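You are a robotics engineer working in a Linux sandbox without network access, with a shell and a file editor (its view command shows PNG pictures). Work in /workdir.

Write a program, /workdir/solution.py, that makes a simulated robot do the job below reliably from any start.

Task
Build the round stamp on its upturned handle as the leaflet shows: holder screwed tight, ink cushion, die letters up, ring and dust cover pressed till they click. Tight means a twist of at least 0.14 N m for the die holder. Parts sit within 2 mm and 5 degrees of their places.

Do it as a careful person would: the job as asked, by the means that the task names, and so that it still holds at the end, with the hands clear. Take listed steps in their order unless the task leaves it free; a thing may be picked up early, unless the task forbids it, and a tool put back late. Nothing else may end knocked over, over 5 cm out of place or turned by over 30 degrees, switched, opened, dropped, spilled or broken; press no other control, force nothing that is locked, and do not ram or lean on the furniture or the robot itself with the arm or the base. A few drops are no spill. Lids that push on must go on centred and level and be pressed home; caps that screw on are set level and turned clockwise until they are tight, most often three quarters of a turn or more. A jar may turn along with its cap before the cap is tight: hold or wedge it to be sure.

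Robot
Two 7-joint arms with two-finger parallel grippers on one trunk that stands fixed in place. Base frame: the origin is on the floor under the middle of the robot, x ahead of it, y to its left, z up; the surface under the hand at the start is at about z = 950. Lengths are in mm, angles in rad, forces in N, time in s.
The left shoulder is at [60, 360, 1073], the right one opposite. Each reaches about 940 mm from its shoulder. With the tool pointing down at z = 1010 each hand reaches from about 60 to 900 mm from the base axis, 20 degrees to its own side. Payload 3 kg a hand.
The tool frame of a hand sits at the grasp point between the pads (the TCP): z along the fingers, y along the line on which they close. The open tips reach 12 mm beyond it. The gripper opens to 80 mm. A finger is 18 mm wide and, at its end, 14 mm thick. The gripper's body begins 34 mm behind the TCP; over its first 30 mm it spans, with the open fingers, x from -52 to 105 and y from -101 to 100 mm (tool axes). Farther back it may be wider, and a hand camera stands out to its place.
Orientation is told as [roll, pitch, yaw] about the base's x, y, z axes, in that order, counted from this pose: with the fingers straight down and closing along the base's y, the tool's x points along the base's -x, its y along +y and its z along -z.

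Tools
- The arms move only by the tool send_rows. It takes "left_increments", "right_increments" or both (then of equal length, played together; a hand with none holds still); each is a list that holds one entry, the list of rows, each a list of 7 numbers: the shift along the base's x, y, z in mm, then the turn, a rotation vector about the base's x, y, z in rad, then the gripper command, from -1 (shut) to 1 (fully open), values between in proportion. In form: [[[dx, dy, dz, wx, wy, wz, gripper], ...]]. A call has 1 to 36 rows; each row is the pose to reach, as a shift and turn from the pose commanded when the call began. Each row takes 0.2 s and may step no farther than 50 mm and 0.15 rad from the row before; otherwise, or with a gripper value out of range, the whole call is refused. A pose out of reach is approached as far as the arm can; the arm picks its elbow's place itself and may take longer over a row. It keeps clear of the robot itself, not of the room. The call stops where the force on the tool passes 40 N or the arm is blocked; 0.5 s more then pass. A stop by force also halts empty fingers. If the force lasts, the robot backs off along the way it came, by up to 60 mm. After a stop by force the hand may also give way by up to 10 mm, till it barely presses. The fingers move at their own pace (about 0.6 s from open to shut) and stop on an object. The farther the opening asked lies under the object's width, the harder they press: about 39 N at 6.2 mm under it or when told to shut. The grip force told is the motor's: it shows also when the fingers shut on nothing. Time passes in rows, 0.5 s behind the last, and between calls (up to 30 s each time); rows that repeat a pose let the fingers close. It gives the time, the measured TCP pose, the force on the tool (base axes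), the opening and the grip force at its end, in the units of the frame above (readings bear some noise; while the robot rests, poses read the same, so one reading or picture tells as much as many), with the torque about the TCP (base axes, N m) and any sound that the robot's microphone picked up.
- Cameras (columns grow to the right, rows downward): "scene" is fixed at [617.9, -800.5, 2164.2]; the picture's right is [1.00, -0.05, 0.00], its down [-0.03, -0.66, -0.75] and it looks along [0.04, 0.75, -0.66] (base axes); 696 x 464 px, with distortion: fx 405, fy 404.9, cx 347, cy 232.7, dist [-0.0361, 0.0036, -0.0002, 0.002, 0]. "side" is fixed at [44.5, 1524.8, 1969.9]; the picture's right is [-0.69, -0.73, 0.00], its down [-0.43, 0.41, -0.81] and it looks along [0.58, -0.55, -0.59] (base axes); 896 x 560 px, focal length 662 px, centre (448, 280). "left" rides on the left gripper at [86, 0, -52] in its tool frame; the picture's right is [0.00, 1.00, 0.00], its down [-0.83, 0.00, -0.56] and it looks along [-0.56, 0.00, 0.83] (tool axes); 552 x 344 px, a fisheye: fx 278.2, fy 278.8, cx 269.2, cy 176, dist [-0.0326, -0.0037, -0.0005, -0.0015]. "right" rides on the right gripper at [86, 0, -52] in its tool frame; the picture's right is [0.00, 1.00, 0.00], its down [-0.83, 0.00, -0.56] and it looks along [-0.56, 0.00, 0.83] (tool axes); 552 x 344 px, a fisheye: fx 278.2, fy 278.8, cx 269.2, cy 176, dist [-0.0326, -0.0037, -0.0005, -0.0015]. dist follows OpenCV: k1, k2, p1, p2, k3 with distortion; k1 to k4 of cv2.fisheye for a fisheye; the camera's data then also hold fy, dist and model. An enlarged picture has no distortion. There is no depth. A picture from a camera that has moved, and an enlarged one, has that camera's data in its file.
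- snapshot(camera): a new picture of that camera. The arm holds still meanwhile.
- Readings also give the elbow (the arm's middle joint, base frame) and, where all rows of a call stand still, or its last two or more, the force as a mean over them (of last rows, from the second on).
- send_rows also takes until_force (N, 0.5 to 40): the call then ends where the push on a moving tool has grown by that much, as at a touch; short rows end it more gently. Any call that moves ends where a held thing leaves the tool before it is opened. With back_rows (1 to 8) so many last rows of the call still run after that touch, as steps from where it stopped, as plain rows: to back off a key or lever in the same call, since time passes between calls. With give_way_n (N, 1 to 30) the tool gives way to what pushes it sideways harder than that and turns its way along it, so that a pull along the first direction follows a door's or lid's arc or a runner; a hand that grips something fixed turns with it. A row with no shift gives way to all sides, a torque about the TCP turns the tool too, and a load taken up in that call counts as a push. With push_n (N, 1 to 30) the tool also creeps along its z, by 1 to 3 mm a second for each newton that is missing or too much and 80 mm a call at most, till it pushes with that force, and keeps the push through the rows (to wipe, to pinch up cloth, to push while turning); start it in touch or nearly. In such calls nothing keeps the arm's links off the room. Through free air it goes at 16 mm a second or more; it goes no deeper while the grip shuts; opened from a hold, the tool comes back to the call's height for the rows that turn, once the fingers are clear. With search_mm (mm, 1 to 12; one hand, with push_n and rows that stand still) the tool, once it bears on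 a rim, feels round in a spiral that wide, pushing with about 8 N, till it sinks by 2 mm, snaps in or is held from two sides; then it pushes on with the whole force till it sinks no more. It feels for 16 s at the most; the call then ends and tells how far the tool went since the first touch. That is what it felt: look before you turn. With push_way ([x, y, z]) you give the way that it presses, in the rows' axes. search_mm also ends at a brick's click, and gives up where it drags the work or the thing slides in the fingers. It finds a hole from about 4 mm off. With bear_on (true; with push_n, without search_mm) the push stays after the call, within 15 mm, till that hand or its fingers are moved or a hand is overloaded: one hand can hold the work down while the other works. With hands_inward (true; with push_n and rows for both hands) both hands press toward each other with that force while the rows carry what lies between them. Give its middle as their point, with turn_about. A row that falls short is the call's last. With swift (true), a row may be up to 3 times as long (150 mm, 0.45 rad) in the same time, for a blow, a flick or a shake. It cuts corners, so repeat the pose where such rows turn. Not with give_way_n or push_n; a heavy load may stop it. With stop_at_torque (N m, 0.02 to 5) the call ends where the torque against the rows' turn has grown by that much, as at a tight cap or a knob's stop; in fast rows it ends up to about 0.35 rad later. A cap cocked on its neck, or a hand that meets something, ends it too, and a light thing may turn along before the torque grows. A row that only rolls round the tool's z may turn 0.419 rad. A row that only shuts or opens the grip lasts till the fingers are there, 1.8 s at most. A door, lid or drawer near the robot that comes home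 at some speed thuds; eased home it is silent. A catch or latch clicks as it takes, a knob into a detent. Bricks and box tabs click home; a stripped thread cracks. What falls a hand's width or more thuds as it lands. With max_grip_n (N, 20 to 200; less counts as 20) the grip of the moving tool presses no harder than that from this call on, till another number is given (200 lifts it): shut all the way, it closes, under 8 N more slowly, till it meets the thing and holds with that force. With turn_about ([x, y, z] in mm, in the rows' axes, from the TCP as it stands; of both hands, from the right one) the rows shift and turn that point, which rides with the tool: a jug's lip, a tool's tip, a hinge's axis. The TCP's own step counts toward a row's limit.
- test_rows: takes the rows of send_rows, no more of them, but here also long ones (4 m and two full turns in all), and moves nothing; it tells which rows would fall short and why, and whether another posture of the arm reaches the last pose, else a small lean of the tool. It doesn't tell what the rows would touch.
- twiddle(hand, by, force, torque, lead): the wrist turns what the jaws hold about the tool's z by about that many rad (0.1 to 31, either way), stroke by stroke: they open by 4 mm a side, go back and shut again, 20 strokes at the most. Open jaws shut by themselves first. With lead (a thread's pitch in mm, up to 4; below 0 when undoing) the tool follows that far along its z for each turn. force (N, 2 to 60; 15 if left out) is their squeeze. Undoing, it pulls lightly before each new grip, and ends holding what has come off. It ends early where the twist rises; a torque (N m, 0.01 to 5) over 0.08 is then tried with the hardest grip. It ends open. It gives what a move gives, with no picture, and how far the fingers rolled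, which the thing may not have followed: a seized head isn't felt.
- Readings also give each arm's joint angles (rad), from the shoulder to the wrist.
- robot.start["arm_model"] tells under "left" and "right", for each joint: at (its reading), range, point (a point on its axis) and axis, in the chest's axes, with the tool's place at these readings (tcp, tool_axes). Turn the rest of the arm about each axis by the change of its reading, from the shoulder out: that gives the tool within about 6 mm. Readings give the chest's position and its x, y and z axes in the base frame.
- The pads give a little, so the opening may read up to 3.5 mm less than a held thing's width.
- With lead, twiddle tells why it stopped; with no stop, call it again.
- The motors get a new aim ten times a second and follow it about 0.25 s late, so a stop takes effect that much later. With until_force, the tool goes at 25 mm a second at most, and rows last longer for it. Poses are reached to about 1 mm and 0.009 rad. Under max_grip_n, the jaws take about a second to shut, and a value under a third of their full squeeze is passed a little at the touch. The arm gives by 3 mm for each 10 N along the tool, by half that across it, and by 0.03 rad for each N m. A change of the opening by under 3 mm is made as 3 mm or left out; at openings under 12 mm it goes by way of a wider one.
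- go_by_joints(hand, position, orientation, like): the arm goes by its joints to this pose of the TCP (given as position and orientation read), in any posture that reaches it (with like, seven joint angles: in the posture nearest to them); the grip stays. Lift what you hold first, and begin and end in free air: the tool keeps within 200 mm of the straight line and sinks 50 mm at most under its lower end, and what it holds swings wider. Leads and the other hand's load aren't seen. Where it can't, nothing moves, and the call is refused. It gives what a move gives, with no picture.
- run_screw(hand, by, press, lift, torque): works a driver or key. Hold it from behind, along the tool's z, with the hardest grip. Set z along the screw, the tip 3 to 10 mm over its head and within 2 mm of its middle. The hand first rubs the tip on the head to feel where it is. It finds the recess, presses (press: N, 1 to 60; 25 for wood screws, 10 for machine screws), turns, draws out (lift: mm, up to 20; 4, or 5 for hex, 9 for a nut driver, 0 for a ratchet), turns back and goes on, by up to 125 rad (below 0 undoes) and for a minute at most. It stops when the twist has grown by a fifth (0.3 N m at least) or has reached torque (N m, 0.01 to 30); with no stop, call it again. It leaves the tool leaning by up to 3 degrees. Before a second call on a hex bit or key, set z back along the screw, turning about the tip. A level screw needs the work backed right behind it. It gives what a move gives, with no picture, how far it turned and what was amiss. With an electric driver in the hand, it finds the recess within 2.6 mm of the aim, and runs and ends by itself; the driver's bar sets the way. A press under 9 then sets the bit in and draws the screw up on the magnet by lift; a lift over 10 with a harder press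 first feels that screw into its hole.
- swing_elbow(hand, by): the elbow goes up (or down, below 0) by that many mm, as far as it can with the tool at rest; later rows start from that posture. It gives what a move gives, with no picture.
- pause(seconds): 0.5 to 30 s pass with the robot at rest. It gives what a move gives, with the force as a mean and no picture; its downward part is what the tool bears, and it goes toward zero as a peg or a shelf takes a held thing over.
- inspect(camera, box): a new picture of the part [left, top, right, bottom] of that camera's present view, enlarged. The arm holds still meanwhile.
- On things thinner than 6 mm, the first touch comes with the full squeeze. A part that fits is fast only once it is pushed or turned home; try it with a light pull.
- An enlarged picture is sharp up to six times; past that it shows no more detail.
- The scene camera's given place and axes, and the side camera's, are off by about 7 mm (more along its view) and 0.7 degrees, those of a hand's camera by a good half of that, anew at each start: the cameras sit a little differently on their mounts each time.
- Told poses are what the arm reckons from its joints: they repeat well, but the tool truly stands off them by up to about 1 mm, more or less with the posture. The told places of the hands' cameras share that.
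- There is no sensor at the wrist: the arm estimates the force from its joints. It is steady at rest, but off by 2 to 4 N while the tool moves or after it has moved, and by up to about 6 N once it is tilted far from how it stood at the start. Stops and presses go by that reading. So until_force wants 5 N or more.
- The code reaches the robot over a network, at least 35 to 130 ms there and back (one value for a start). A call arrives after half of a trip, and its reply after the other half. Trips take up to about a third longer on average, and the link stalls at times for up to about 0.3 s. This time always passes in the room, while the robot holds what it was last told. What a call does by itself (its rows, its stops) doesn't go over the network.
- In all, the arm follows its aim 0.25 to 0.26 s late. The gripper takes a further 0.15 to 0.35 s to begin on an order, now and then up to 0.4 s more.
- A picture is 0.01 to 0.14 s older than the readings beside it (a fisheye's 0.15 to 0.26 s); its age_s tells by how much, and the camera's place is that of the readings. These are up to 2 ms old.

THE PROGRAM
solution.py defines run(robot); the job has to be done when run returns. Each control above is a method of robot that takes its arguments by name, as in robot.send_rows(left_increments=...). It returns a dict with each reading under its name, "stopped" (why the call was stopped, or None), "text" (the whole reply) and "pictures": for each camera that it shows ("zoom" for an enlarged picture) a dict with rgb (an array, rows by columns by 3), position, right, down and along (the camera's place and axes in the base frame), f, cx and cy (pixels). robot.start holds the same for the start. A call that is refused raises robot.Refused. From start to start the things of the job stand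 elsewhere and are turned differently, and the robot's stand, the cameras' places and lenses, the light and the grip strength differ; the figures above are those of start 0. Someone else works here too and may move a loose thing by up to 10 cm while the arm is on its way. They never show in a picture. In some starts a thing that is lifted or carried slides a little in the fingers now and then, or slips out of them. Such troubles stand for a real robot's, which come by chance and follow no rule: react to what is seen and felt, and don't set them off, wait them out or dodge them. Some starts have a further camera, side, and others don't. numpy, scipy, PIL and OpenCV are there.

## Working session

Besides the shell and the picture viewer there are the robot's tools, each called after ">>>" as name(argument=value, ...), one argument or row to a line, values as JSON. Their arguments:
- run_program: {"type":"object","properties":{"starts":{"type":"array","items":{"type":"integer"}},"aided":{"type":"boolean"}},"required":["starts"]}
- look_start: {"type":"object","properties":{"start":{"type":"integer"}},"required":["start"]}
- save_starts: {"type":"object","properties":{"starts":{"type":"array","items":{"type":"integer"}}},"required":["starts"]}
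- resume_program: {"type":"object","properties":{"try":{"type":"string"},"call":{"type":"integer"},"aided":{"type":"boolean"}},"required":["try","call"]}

Start 0 reads:
t: 0.0
left_position: [621.3, 189.9, 1210.5]
left_orientation: [0.0, -0.002, 0.0]
left_ft_force: [0.0, 0.0, 0.0]
left_torque: [0.0, 0.0, 0.0]
left_grip_width: 80.0
left_finger_force: 0.0
left_joint angles: [0.202, 0.079, 0.096, 1.613, -0.007, 1.449, 0.3]
left_elbow: [163.0, 331.1, 1381.1]
right_position: [493.1, -201.9, 1201.2]
right_orientation: [0.0, 0.0, 0.0]
right_ft_force: [0.0, 0.0, 0.0]
right_torque: [0.0, 0.0, 0.0]
right_grip_width: 80.0
right_finger_force: 0.1
right_joint angles: [0.166, -0.319, 0.159, 2.075, 0.051, 1.384, 0.305]
right_elbow: [36.1, -351.0, 1398.8]
chest position: [-0.1, -0.1, 1073.1]
chest axes: [[1.0, -0.0002, 0.0], [0.0002, 1.0, 0.0], [0.0, 0.0, 1.0]]
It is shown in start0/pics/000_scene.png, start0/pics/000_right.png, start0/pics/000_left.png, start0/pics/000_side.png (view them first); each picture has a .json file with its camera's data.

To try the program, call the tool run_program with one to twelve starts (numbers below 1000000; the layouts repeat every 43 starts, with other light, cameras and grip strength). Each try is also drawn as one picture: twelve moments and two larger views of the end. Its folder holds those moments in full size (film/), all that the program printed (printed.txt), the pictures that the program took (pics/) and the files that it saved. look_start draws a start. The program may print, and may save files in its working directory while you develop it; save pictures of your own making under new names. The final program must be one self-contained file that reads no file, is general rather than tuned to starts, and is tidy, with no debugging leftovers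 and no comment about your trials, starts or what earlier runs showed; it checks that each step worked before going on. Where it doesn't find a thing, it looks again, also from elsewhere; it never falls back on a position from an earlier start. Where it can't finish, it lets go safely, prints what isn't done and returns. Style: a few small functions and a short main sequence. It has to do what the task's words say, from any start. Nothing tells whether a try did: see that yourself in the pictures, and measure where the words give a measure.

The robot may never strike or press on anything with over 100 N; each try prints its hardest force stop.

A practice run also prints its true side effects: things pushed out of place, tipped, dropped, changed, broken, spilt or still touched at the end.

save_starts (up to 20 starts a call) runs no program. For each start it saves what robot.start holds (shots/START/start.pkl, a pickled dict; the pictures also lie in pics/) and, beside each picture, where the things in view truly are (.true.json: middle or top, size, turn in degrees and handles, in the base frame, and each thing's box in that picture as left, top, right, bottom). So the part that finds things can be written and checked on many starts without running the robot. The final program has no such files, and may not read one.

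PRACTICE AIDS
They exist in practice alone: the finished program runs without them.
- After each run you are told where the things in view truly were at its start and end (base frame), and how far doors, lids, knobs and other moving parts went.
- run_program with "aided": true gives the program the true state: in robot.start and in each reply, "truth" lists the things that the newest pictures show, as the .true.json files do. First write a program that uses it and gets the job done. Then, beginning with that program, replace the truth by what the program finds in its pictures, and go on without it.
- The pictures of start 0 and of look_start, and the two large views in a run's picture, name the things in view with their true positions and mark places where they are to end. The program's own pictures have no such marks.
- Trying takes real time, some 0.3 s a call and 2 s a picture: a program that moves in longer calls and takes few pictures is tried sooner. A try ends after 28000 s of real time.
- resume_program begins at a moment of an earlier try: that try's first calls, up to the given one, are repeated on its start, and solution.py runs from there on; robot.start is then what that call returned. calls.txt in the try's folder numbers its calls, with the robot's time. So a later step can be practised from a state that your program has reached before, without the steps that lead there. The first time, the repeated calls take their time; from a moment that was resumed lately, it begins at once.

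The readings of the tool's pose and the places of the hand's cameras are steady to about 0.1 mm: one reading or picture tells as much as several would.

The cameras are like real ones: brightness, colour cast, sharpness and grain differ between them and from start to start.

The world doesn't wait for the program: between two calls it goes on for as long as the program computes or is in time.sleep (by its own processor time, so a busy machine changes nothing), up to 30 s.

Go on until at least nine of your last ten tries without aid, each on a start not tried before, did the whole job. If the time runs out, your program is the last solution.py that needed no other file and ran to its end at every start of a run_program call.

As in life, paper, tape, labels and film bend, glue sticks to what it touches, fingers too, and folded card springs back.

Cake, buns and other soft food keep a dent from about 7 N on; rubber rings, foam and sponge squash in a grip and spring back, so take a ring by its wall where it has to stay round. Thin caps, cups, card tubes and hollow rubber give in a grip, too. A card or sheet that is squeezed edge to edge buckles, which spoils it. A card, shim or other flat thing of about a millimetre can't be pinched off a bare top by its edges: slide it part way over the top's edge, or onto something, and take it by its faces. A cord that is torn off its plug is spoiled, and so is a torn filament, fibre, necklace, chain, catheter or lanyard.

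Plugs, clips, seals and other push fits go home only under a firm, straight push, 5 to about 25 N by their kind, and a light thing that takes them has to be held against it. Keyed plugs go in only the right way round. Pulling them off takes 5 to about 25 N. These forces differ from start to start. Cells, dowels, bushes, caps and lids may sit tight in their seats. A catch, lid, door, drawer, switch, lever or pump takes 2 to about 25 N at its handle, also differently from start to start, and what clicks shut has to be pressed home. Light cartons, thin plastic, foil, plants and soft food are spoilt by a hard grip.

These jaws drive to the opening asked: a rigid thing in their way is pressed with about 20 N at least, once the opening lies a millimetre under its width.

```bash
cd /workdir; ls -laR . | head -50; cat start0/pics/*.json; nproc; free -g; python3 -c "import cv2, numpy, scipy; print(cv2.__version__, numpy.__version__, scipy.__version__)"
```

```text
.:
total 16
drwxr-xr-x  4 agent agent 4096 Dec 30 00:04 .
drwxr-xr-x 22 root  root  4096 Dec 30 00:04 ..
drwxr-xr-x  2 agent agent 4096 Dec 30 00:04 pics
drwxr-xr-x  3 agent agent 4096 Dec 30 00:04 start0

./pics:
total 8
drwxr-xr-x 2 agent agent 4096 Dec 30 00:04 .
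drwxr-xr-x 4 agent agent 4096 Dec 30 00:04 ..

./start0:
total 12
drwxr-xr-x 3 agent agent 4096 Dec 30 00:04 .
drwxr-xr-x 4 agent agent 4096 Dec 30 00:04 ..
drwxr-xr-x 2 agent agent 4096 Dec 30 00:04 pics

./start0/pics:
total 2088
drwxr-xr-x 2 agent agent   4096 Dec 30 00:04 .
drwxr-xr-x 3 agent agent   4096 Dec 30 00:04 ..
-rw-r--r-- 1 agent agent    274 Jan  1  1970 000_left.json
-rw-r--r-- 1 agent agent 303024 Jan  1  1970 000_left.png
-rw-r--r-- 1 agent agent    274 Jan  1  1970 000_right.json
-rw-r--r-- 1 agent agent 300392 Jan  1  1970 000_right.png
-rw-r--r-- 1 agent agent    275 Jan  1  1970 000_scene.json
-rw-r--r-- 1 agent agent 571389 Jan  1  1970 000_scene.png
-rw-r--r-- 1 agent agent    197 Jan  1  1970 000_side.json
-rw-r--r-- 1 agent agent 930763 Jan  1  1970 000_side.png
{"position": [535.3, 190.4, 1261.9], "right": [0.0006, 1.0, -0.0002], "down": [0.8266, -0.0004, 0.5628], "along": [0.5628, -0.0005, -0.8266], "f": 278.2, "cx": 269.2, "cy": 176.0, "fy": 278.8, "dist": [-0.0326, -0.0037, -0.0005, -0.0015], "model": "fisheye", "age_s": 0.206}{"position": [405.6, -200.4, 1253.1], "right": [-0.0001, 1.0, 0.0008], "down": [0.8277, -0.0005, 0.5612], "along": [0.5612, 0.0007, -0.8277], "f": 278.2, "cx": 269.2, "cy": 176.0, "fy": 278.8, "dist": [-0.0326, -0.0037, -0.0005, -0.0015], "model": "fisheye", "age_s": 0.161}{"position": [617.9, -800.5, 2164.2], "right": [0.9989, -0.0475, 0.0], "down": [-0.0313, -0.6579, -0.7524], "along": [0.0357, 0.7516, -0.6587], "f": 405.0, "cx": 347.0, "cy": 232.7, "fy": 404.9, "dist": [-0.0361, 0.0036, -0.0002, 0.002, 0], "model": "radial", "age_s": 0.048}{"position": [44.5, 1524.8, 1969.9], "right": [-0.6887, -0.7251, 0.0], "down": [-0.4297, 0.4081, -0.8055], "along": [0.5841, -0.5547, -0.5926], "f": 661.9, "cx": 448.0, "cy": 280.0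, "age_s": 0.086}2
               total        used        free      shared  buff/cache   available
Mem:               3           0           3           0           0           3
Swap:              0           0           0
4.12.0 2.3.5 1.16.1
```

View /workdir/start0/pics/000_scene.png

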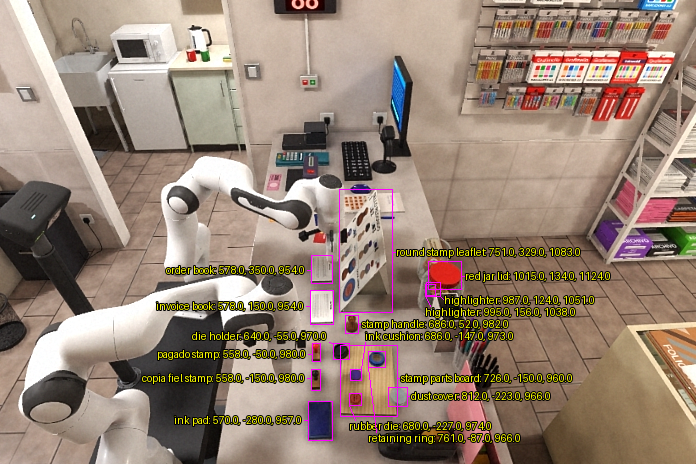

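View /workdir/start0/pics/000_right.png

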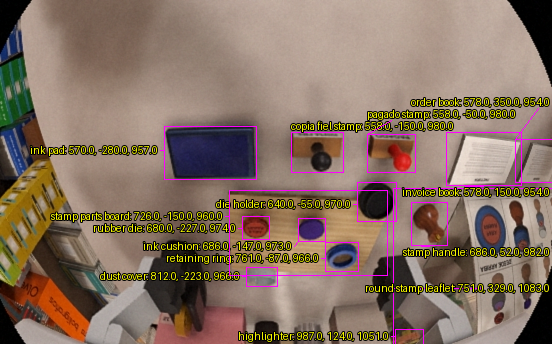

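View /workdir/start0/pics/000_left.png

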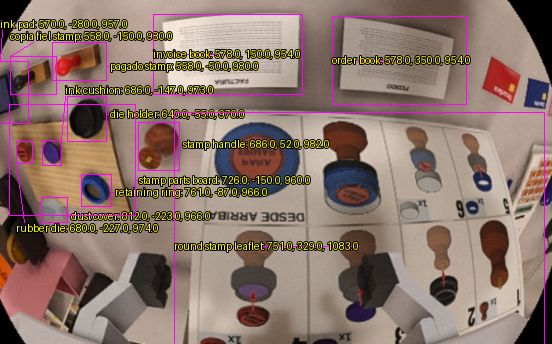

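View /workdir/start0/pics/000_side.png

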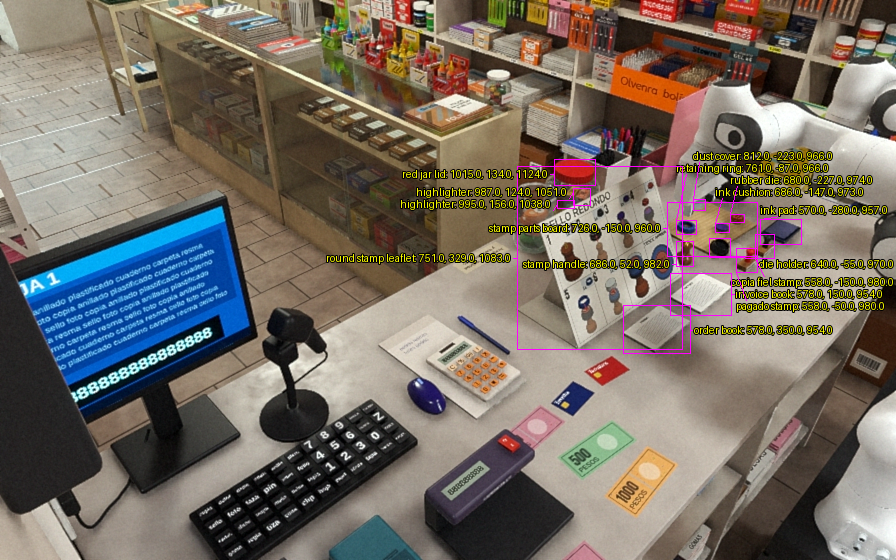

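>>> save_starts(
  starts=[0,1,2,3,4,5,6,7,8,9,10,11,12,13,14,15,16,17,18,19],
)

```text
shots/0: start.pkl, pics/000_scene.true.json, pics/000_right.true.json, pics/000_left.true.json, pics/000_side.true.json
shots/1: start.pkl, pics/000_scene.true.json, pics/000_right.true.json, pics/000_left.true.json, pics/000_side.true.json
shots/2: start.pkl, pics/000_scene.true.json, pics/000_right.true.json, pics/000_left.true.json, pics/000_side.true.json
shots/3: start.pkl, pics/000_scene.true.json, pics/000_right.true.json, pics/000_left.true.json, pics/000_side.true.json
shots/4: start.pkl, pics/000_scene.true.json, pics/000_right.true.json, pics/000_left.true.json, pics/000_side.true.json
shots/5: start.pkl, pics/000_scene.true.json, pics/000_right.true.json, pics/000_left.true.json, pics/000_side.true.json
shots/6: start.pkl, pics/000_scene.true.json, pics/000_right.true.json, pics/000_left.true.json, pics/000_side.true.json
shots/7: start.pkl, pics/000_scene.true.json, pics/000_right.true.json, pics/000_left.true.json, pics/000_side.true.json
shots/8: start.pkl, pics/000_scene.true.json, pics/000_right.true.json, pics/000_left.true.json, pics/000_side.true.json
shots/9: start.pkl, pics/000_scene.true.json, pics/000_right.true.json, pics/000_left.true.json, pics/000_side.true.json
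shots/10: start.pkl, pics/000_scene.true.json, pics/000_right.true.json, pics/000_left.true.json, pics/000_side.true.json
shots/11: start.pkl, pics/000_scene.true.json, pics/000_right.true.json, pics/000_left.true.json, pics/000_side.true.json
shots/12: start.pkl, pics/000_scene.true.json, pics/000_right.true.json, pics/000_left.true.json, pics/000_side.true.json
shots/13: start.pkl, pics/000_scene.true.json, pics/000_right.true.json, pics/000_left.true.json, pics/000_side.true.json
shots/14: start.pkl, pics/000_scene.true.json, pics/000_right.true.json, pics/000_left.true.json, pics/000_side.true.json
shots/15: start.pkl, pics/000_scene.true.json, pics/000_right.true.json, pics/000_left.true.json, pics/000_side.true.json
shots/16: start.pkl, pics/000_scene.true.json, pics/000_right.true.json, pics/000_left.true.json, pics/000_side.true.json
shots/17: start.pkl, pics/000_scene.true.json, pics/000_right.true.json, pics/000_left.true.json, pics/000_side.true.json
shots/18: start.pkl, pics/000_scene.true.json, pics/000_right.true.json, pics/000_left.true.json, pics/000_side.true.json
shots/19: start.pkl, pics/000_scene.true.json, pics/000_right.true.json, pics/000_left.true.json, pics/000_side.true.json
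```

>>> look_start(
  start=1,
)

```text
t: 0.0
left_position: [460.3, 312.8, 1283.2]
left_orientation: [0.0, 0.0, 0.0]
left_ft_force: [0.0, 0.0, 0.0]
left_torque: [0.0, 0.0, 0.0]
left_grip_width: 79.9
left_finger_force: 0.1
left_joint angles: [0.037, -0.459, 0.059, 1.99, 0.026, 1.609, 0.091]
left_elbow: [-6.0, 358.1, 1393.1]
right_position: [584.5, -198.7, 1205.2]
right_orientation: [0.0, 0.0, -0.002]
right_ft_force: [0.0, 0.0, 0.0]
right_torque: [0.0, 0.0, 0.0]
right_grip_width: 79.9
right_finger_force: 0.0
right_joint angles: [0.206, -0.045, 0.091, 1.777, 0.005, 1.408, 0.297]
right_elbow: [125.1, -339.0, 1391.9]
chest position: [0.0, -0.1, 1073.0]
chest axes: [[1.0, -0.0002, 0.0], [0.0002, 1.0, 0.0], [0.0, 0.0, 1.0]]
pictures: runs/002_start1/pics/000_scene.png, runs/002_start1/pics/000_right.png, runs/002_start1/pics/000_left.png, runs/002_start1/pics/000_side.png
```

```bash
cd /workdir; ls -R shots/0 runs; python3 -c "
import json,pickle
for c in ['scene','right']:
    d=json.load(open(f'shots/0/pics/000_{c}.true.json'))
    for e in (d if isinstance(d,list) else d.items()): print(e)
s=pickle.load(open('shots/0/start.pkl','rb'))
for k,v in s.items():
    if k=='pictures':
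        for c,p in v.items(): print(c,{a:(b if a!='rgb' else b.shape) for a,b in p.items()})
    else: print(k,repr(v))
"
```

```text
runs:
002_start1

runs/002_start1:
pics

runs/002_start1/pics:
000_left.json
000_left.png
000_right.json
000_right.png
000_scene.json
000_scene.png
000_side.json
000_side.png

shots/0:
pics
start.pkl

shots/0/pics:
000_left.json
000_left.png
000_left.true.json
000_right.json
000_right.png
000_right.true.json
000_scene.json
000_scene.png
000_scene.true.json
000_side.json
000_side.png
000_side.true.json
('time_s', 0.0)
('things', [{'name': 'stamp handle', 'centre': [686.0, 52.0, 982.0], 'size': [46.0, 46.0, 64.0], 'yaw': -61.0, 'tilt': 0, 'foot_top_z': [950.0, 1014.0], 'box': [345, 315, 358, 333]}, {'name': 'ink cushion', 'centre': [686.0, -147.0, 973.0], 'size': [38.0, 38.0, 7.0], 'yaw': -94.0, 'tilt': 0, 'foot_top_z': [970.0, 977.0], 'box': [350, 369, 361, 380]}, {'name': 'rubber die', 'centre': [680.0, -227.0, 974.0], 'size': [38.0, 38.0, 9.0], 'yaw': -94.0, 'tilt': 0, 'foot_top_z': [970.0, 979.0], 'box': [349, 393, 361, 405]}, {'name': 'die holder', 'centre': [640.0, -55.0, 970.0], 'size': [54.0, 54.0, 24.0], 'yaw': 42.0, 'tilt': 17, 'foot_top_z': [947.0, 993.0], 'box': [333, 343, 349, 359]}, {'name': 'retaining ring', 'centre': [761.0, -87.0, 966.0], 'size': [54.0, 54.0, 15.0], 'yaw': -136.0, 'tilt': 0, 'foot_top_z': [959.0, 974.0], 'box': [368, 351, 385, 367]}, {'name': 'dust cover', 'centre': [812.0, -223.0, 966.0], 'size': [54.0, 54.0, 18.0], 'yaw': 42.0, 'tilt': 17, 'foot_top_z': [947.0, 986.0], 'box': [388, 387, 407, 406]}, {'name': 'copia fiel stamp', 'centre': [558.0, -150.0, 980.0], 'size': [60.0, 28.0, 60.0], 'yaw': -90.0, 'tilt': 0, 'foot_top_z': [950.0, 1010.0], 'box': [311, 369, 320, 390]}, {'name': 'round stamp leaflet', 'centre':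 [751.0, 329.0, 1083.0], 'size': [420.0, 193.0, 265.0], 'yaw': -92.0, 'tilt': 0, 'foot_top_z': [950.0, 1215.0], 'box': [339, 189, 392, 312]}, {'name': 'invoice book', 'centre': [578.0, 150.0, 954.0], 'size': [150.0, 85.0, 8.0], 'yaw': -90.0, 'tilt': 0, 'foot_top_z': [950.0, 958.0], 'box': [310, 290, 333, 324]}, {'name': 'ink pad', 'centre': [570.0, -280.0, 957.0], 'size': [110.0, 70.0, 15.0], 'yaw': -90.0, 'tilt': 0, 'foot_top_z': [950.0, 965.0], 'box': [308, 401, 332, 440]}, {'name': 'pagado stamp', 'centre': [558.0, -50.0, 980.0], 'size': [60.0, 28.0, 60.0], 'yaw': -90.0, 'tilt': 0, 'foot_top_z': [950.0, 1010.0], 'box': [312, 343, 320, 361]}, {'name': 'order book', 'centre': [578.0, 350.0, 954.0], 'size': [150.0, 85.0, 8.0], 'yaw': -90.0, 'tilt': 0, 'foot_top_z': [950.0, 958.0], 'box': [311, 255, 332, 283]}, {'name': 'stamp parts board', 'centre': [726.0, -150.0, 960.0], 'size': [240.0, 170.0, 20.0], 'yaw': -94.0, 'tilt': 0, 'foot_top_z': [950.0, 970.0], 'box': [340, 345, 397, 416]}, {'name': 'highlighter', 'centre': [987.0, 124.0, 1051.0], 'size': [22.0, 82.0, 13.0], 'yaw': 19.0, 'tilt': 0, 'foot_top_z': [1045.0, 1058.0], 'box': [426, 282, 440, 296]}, {'name': 'red jar lid', 'centre': [1015.0, 134.0, 1124.0], 'size': [111.0, 108.0, 24.0], 'yaw': -90.0, 'tilt': 0, 'foot_top_z': [1112.0, 1136.0], 'box': [428, 261, 461, 289]}, {'name': 'highlighter', 'centre': [995.0, 156.0, 1038.0], 'size': [22.0, 82.0, 13.0], 'yaw': -48.0, 'tilt': 0, 'foot_top_z': [1032.0, 1045.0], 'box': [425, 284, 435, 295]}])
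('time_s', 0.0)
('things', [{'name': 'stamp handle', 'centre': [686.0, 52.0, 982.0], 'size': [46.0, 46.0, 64.0], 'yaw': -61.0, 'tilt': 0, 'foot_top_z': [950.0, 1014.0], 'box': [411, 202, 447, 245]}, {'name': 'ink cushion', 'centre': [686.0, -147.0, 973.0], 'size': [38.0, 38.0, 7.0], 'yaw': -94.0, 'tilt': 0, 'foot_top_z': [970.0, 977.0], 'box': [298, 218, 325, 241]}, {'name': 'rubber die', 'centre': [680.0, -227.0, 974.0], 'size': [38.0, 38.0, 9.0], 'yaw': -94.0, 'tilt': 0, 'foot_top_z': [970.0, 979.0], 'box': [242, 216, 269, 239]}, {'name': 'die holder', 'centre': [640.0, -55.0, 970.0], 'size': [54.0, 54.0, 24.0], 'yaw': 42.0, 'tilt': 17, 'foot_top_z': [947.0, 993.0], 'box': [357, 182, 396, 221]}, {'name': 'retaining ring', 'centre': [761.0, -87.0, 966.0], 'size': [54.0, 54.0, 15.0], 'yaw': -136.0, 'tilt': 0, 'foot_top_z': [959.0, 974.0], 'box': [325, 242, 358, 271]}, {'name': 'dust cover', 'centre': [812.0, -223.0, 966.0], 'size': [54.0, 54.0, 18.0], 'yaw': 42.0, 'tilt': 17, 'foot_top_z': [947.0, 986.0], 'box': [246, 267, 277, 286]}, {'name': 'copia fiel stamp', 'centre': [558.0, -150.0, 980.0], 'size': [60.0, 28.0, 60.0], 'yaw': -90.0, 'tilt': 0, 'foot_top_z': [950.0, 1010.0], 'box': [291, 132, 343, 172]}, {'name': 'round stamp leaflet', 'centre': [751.0, 329.0, 1083.0], 'size': [420.0, 193.0, 265.0], 'yaw': -92.0, 'tilt': 0, 'foot_top_z': [950.0, 1215.0], 'box': [393, 188, 568, 393]}, {'name': 'invoice book', 'centre': [578.0, 150.0, 954.0], 'size': [150.0, 85.0, 8.0], 'yaw': -90.0, 'tilt': 0, 'foot_top_z': [950.0, 958.0], 'box': [446, 132, 521, 185]}, {'name': 'ink pad', 'centre': [570.0, -280.0, 957.0], 'size': [110.0, 70.0, 15.0], 'yaw': -90.0, 'tilt': 0, 'foot_top_z': [950.0, 965.0], 'box': [164, 126, 256, 179]}, {'name': 'pagado stamp', 'centre': [558.0, -50.0, 980.0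], 'size': [60.0, 28.0, 60.0], 'yaw': -90.0, 'tilt': 0, 'foot_top_z': [950.0, 1010.0], 'box': [367, 134, 415, 172]}, {'name': 'order book', 'centre': [578.0, 350.0, 954.0], 'size': [150.0, 85.0, 8.0], 'yaw': -90.0, 'tilt': 0, 'foot_top_z': [950.0, 958.0], 'box': [515, 139, 562, 182]}, {'name': 'stamp parts board', 'centre': [726.0, -150.0, 960.0], 'size': [240.0, 170.0, 20.0], 'yaw': -94.0, 'tilt': 0, 'foot_top_z': [950.0, 970.0], 'box': [229, 190, 387, 275]}, {'name': 'highlighter', 'centre': [987.0, 124.0, 1051.0], 'size': [22.0, 82.0, 13.0], 'yaw': 19.0, 'tilt': 0, 'foot_top_z': [1045.0, 1058.0], 'box': [395, 329, 423, 345]}, {'name': 'red jar lid', 'centre': [1015.0, 134.0, 1124.0], 'size': [111.0, 108.0, 24.0], 'yaw': -90.0, 'tilt': 0, 'foot_top_z': [1112.0, 1136.0]}, {'name': 'highlighter', 'centre': [995.0, 156.0, 1038.0], 'size': [22.0, 82.0, 13.0], 'yaw': -48.0, 'tilt': 0, 'foot_top_z': [1032.0, 1045.0]}])
stopped None
text 't: 0.0\nleft_position: [621.3, 189.9, 1210.5]\nleft_orientation: [0.0, -0.002, 0.0]\nleft_ft_force: [0.0, 0.0, 0.0]\nleft_torque: [0.0, 0.0, 0.0]\nleft_grip_width: 80.0\nleft_finger_force: 0.0\nleft_joint angles: [0.202, 0.079, 0.096, 1.613, -0.007, 1.449, 0.3]\nleft_elbow: [163.0, 331.1, 1381.1]\nright_position: [493.1, -201.9, 1201.2]\nright_orientation: [0.0, 0.0, 0.0]\nright_ft_force: [0.0, 0.0, 0.0]\nright_torque: [0.0, 0.0, 0.0]\nright_grip_width: 80.0\nright_finger_force: 0.1\nright_joint angles: [0.166, -0.319, 0.159, 2.075, 0.051, 1.384, 0.305]\nright_elbow: [36.1, -351.0, 1398.8]\nchest position: [-0.1, -0.1, 1073.1]\nchest axes: [[1.0, -0.0002, 0.0], [0.0002, 1.0, 0.0], [0.0, 0.0, 1.0]]'
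t 0.0
left_position [621.3, 189.9, 1210.5]
left_orientation [0.0, -0.002, 0.0]
left_ft_force [0.0, 0.0, 0.0]
left_torque [0.0, 0.0, 0.0]
left_grip_width 80.0
left_finger_force 0.0
left_joint angles [0.202, 0.079, 0.096, 1.613, -0.007, 1.449, 0.3]
left_elbow [163.0, 331.1, 1381.1]
right_position [493.1, -201.9, 1201.2]
right_orientation [0.0, 0.0, 0.0]
right_ft_force [0.0, 0.0, 0.0]
right_torque [0.0, 0.0, 0.0]
right_grip_width 80.0
right_finger_force 0.1
right_joint angles [0.166, -0.319, 0.159, 2.075, 0.051, 1.384, 0.305]
right_elbow [36.1, -351.0, 1398.8]
chest position [-0.1, -0.1, 1073.1]
chest axes [[1.0, -0.0002, 0.0], [0.0002, 1.0, 0.0], [0.0, 0.0, 1.0]]
scene {'position': array([ 617.9, -800.5, 2164.2]), 'right': array([ 0.9989, -0.0475,  0.    ]), 'down': array([-0.0313, -0.6579, -0.7524]), 'along': array([ 0.0357,  0.7516, -0.6587]), 'f': 405.0, 'cx': 347.0, 'cy': 232.7, 'fy': 404.9, 'dist': array([-0.0361,  0.0036, -0.0002,  0.002 ,  0.    ]), 'model': 'radial', 'age_s': 0.048, 'rgb': (464, 696, 3)}
right {'position': array([ 405.6, -200.4, 1253.1]), 'right': array([-1.e-04,  1.e+00,  8.e-04]), 'down': array([ 8.277e-01, -5.000e-04,  5.612e-01]), 'along': array([ 5.612e-01,  7.000e-04, -8.277e-01]), 'f': 278.2, 'cx': 269.2, 'cy': 176.0, 'fy': 278.8, 'dist': array([-0.0326, -0.0037, -0.0005, -0.0015]), 'model': 'fisheye', 'age_s': 0.161, 'rgb': (344, 552, 3)}
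left {'position': array([ 535.3,  190.4, 1261.9]), 'right': array([ 6.e-04,  1.e+00, -2.e-04]), 'down': array([ 8.266e-01, -4.000e-04,  5.628e-01]), 'along': array([ 5.628e-01, -5.000e-04, -8.266e-01]), 'f': 278.2, 'cx': 269.2, 'cy': 176.0, 'fy': 278.8, 'dist': array([-0.0326, -0.0037, -0.0005, -0.0015]), 'model': 'fisheye', 'age_s': 0.206, 'rgb': (344, 552, 3)}
side {'position': array([  44.5, 1524.8, 1969.9]), 'right': array([-0.6887, -0.7251,  0.    ]), 'down': array([-0.4297,  0.4081, -0.8055]), 'along': array([ 0.5841, -0.5547, -0.5926]), 'f': 661.9, 'cx': 448.0, 'cy': 280.0, 'age_s': 0.086, 'rgb': (560, 896, 3)}
arm_model {'left': {'at': [0.20298, 0.07941, 0.09564, 1.61199, -0.00768, 1.4488, 0.29932], 'range': [[-2.86234, 2.86234], [-1.72788, 1.72788], [-2.86234, 2.86234], [0.10472, 3.03687], [-2.86234, 2.86234], [-0.57596, 3.12414], [-3.64774, 2.07694]], 'point': [[60.0, 360.0, 0.0], [60.0, 360.0, 0.0], [84.5, 354.9, 315.0], [163.1, 330.7, 308.5], [537.1, 216.0, 344.3], [537.1, 216.0, 344.3], [621.3, 190.0, 237.5]], 'axis': [[0.0, 0.0, -1.0], [0.2016, 0.9795, 0.0], [-0.0777, 0.016, -0.9969], [0.294, 0.9558, -0.0076], [-0.9487, 0.2927, 0.1199], [0.2948, 0.9555, 0.0001], [-0.0017, 0.0004, 1.0]], 'slides': [False, False, False, False, False, False, False], 'tcp': [621.5, 190.0, 137.5], 'tool_axes': [[-1.0, -0.0001, -0.0017], [-0.0001, 1.0, -0.0004], [0.0017, -0.0004, -1.0]]}, 'right': {'at': [0.16546, -0.32009, 0.15848, 2.07432, 0.05114, 1.38352, 0.30561], 'range': [[-2.86234, 2.86234], [-1.72788, 1.72788], [-2.86234, 2.86234], [0.10472, 3.03687], [-2.86234, 2.86234], [-0.57596, 3.12414], [-3.64774, 2.07694]], 'point': [[60.0, -360.0, 0.0], [60.0, -360.0, 0.0], [-38.1, -376.4, 299.9], [36.0, -350.8, 325.6], [409.1, -228.4, 335.2], [409.1, -228.4, 335.2], [493.0, -201.8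, 228.2]], 'axis': [[0.0, 0.0, 1.0], [-0.1647, 0.9864, 0.0], [-0.3104, -0.0518, 0.9492], [-0.3103, 0.9494, -0.0496], [0.9368, 0.2965, -0.1859], [-0.3016, 0.9534, 0.0005], [0.0001, 0.0006, -1.0]], 'slides': [False, False, False, False, False, False, False], 'tcp': [493.0, -201.7, 128.2], 'tool_axes': [[-1.0, -0.0008, -0.0001], [-0.0008, 1.0, 0.0006], [0.0001, 0.0006, -1.0]]}}
```

View /workdir/runs/002_start1/pics/000_scene.png

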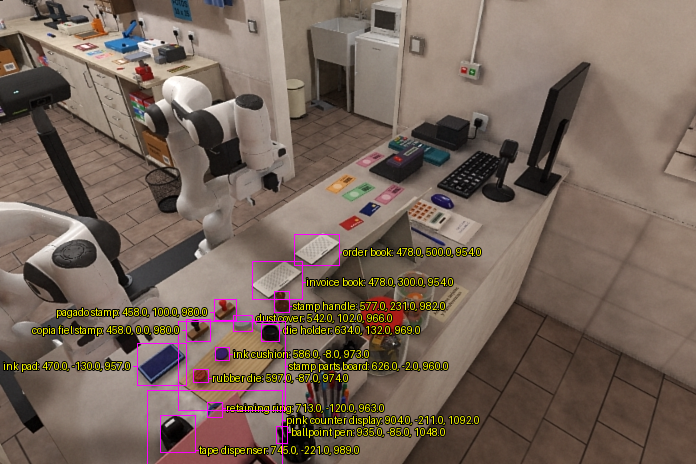

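View /workdir/runs/002_start1/pics/000_right.png

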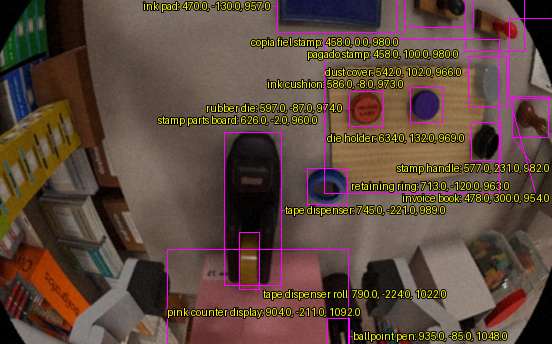

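>>> save_starts(
  starts=[20,21,22,23,24,25,26,27,28,29,30,31,32,33,34,35,36,37,38,39],
)

```text
shots/20: start.pkl, pics/000_scene.true.json, pics/000_right.true.json, pics/000_left.true.json, pics/000_side.true.json
shots/21: start.pkl, pics/000_scene.true.json, pics/000_right.true.json, pics/000_left.true.json, pics/000_side.true.json
shots/22: start.pkl, pics/000_scene.true.json, pics/000_right.true.json, pics/000_left.true.json, pics/000_side.true.json
shots/23: start.pkl, pics/000_scene.true.json, pics/000_right.true.json, pics/000_left.true.json, pics/000_side.true.json
shots/24: start.pkl, pics/000_scene.true.json, pics/000_right.true.json, pics/000_left.true.json, pics/000_side.true.json
shots/25: start.pkl, pics/000_scene.true.json, pics/000_right.true.json, pics/000_left.true.json, pics/000_side.true.json
shots/26: start.pkl, pics/000_scene.true.json, pics/000_right.true.json, pics/000_left.true.json, pics/000_side.true.json
shots/27: start.pkl, pics/000_scene.true.json, pics/000_right.true.json, pics/000_left.true.json, pics/000_side.true.json
shots/28: start.pkl, pics/000_scene.true.json, pics/000_right.true.json, pics/000_left.true.json, pics/000_side.true.json
shots/29: start.pkl, pics/000_scene.true.json, pics/000_right.true.json, pics/000_left.true.json, pics/000_side.true.json
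shots/30: start.pkl, pics/000_scene.true.json, pics/000_right.true.json, pics/000_left.true.json, pics/000_side.true.json
shots/31: start.pkl, pics/000_scene.true.json, pics/000_right.true.json, pics/000_left.true.json, pics/000_side.true.json
shots/32: start.pkl, pics/000_scene.true.json, pics/000_right.true.json, pics/000_left.true.json, pics/000_side.true.json
shots/33: start.pkl, pics/000_scene.true.json, pics/000_right.true.json, pics/000_left.true.json, pics/000_side.true.json
shots/34: start.pkl, pics/000_scene.true.json, pics/000_right.true.json, pics/000_left.true.json, pics/000_side.true.json
shots/35: start.pkl, pics/000_scene.true.json, pics/000_right.true.json, pics/000_left.true.json, pics/000_side.true.json
shots/36: start.pkl, pics/000_scene.true.json, pics/000_right.true.json, pics/000_left.true.json, pics/000_side.true.json
shots/37: start.pkl, pics/000_scene.true.json, pics/000_right.true.json, pics/000_left.true.json, pics/000_side.true.json
shots/38: start.pkl, pics/000_scene.true.json, pics/000_right.true.json, pics/000_left.true.json, pics/000_side.true.json
shots/39: start.pkl, pics/000_scene.true.json, pics/000_right.true.json, pics/000_left.true.json, pics/000_side.true.json
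```

>>> save_starts(
  starts=[40,41,42,43,44,45,46,47],
)

```text
shots/40: start.pkl, pics/000_scene.true.json, pics/000_right.true.json, pics/000_left.true.json, pics/000_side.true.json
shots/41: start.pkl, pics/000_scene.true.json, pics/000_right.true.json, pics/000_left.true.json, pics/000_side.true.json
shots/42: start.pkl, pics/000_scene.true.json, pics/000_right.true.json, pics/000_left.true.json, pics/000_side.true.json
shots/43: start.pkl, pics/000_scene.true.json, pics/000_right.true.json, pics/000_left.true.json, pics/000_side.true.json
shots/44: start.pkl, pics/000_scene.true.json, pics/000_right.true.json, pics/000_left.true.json, pics/000_side.true.json
shots/45: start.pkl, pics/000_scene.true.json, pics/000_right.true.json, pics/000_left.true.json, pics/000_side.true.json
shots/46: start.pkl, pics/000_scene.true.json, pics/000_right.true.json, pics/000_left.true.json, pics/000_side.true.json
shots/47: start.pkl, pics/000_scene.true.json, pics/000_right.true.json, pics/000_left.true.json, pics/000_side.true.json
```

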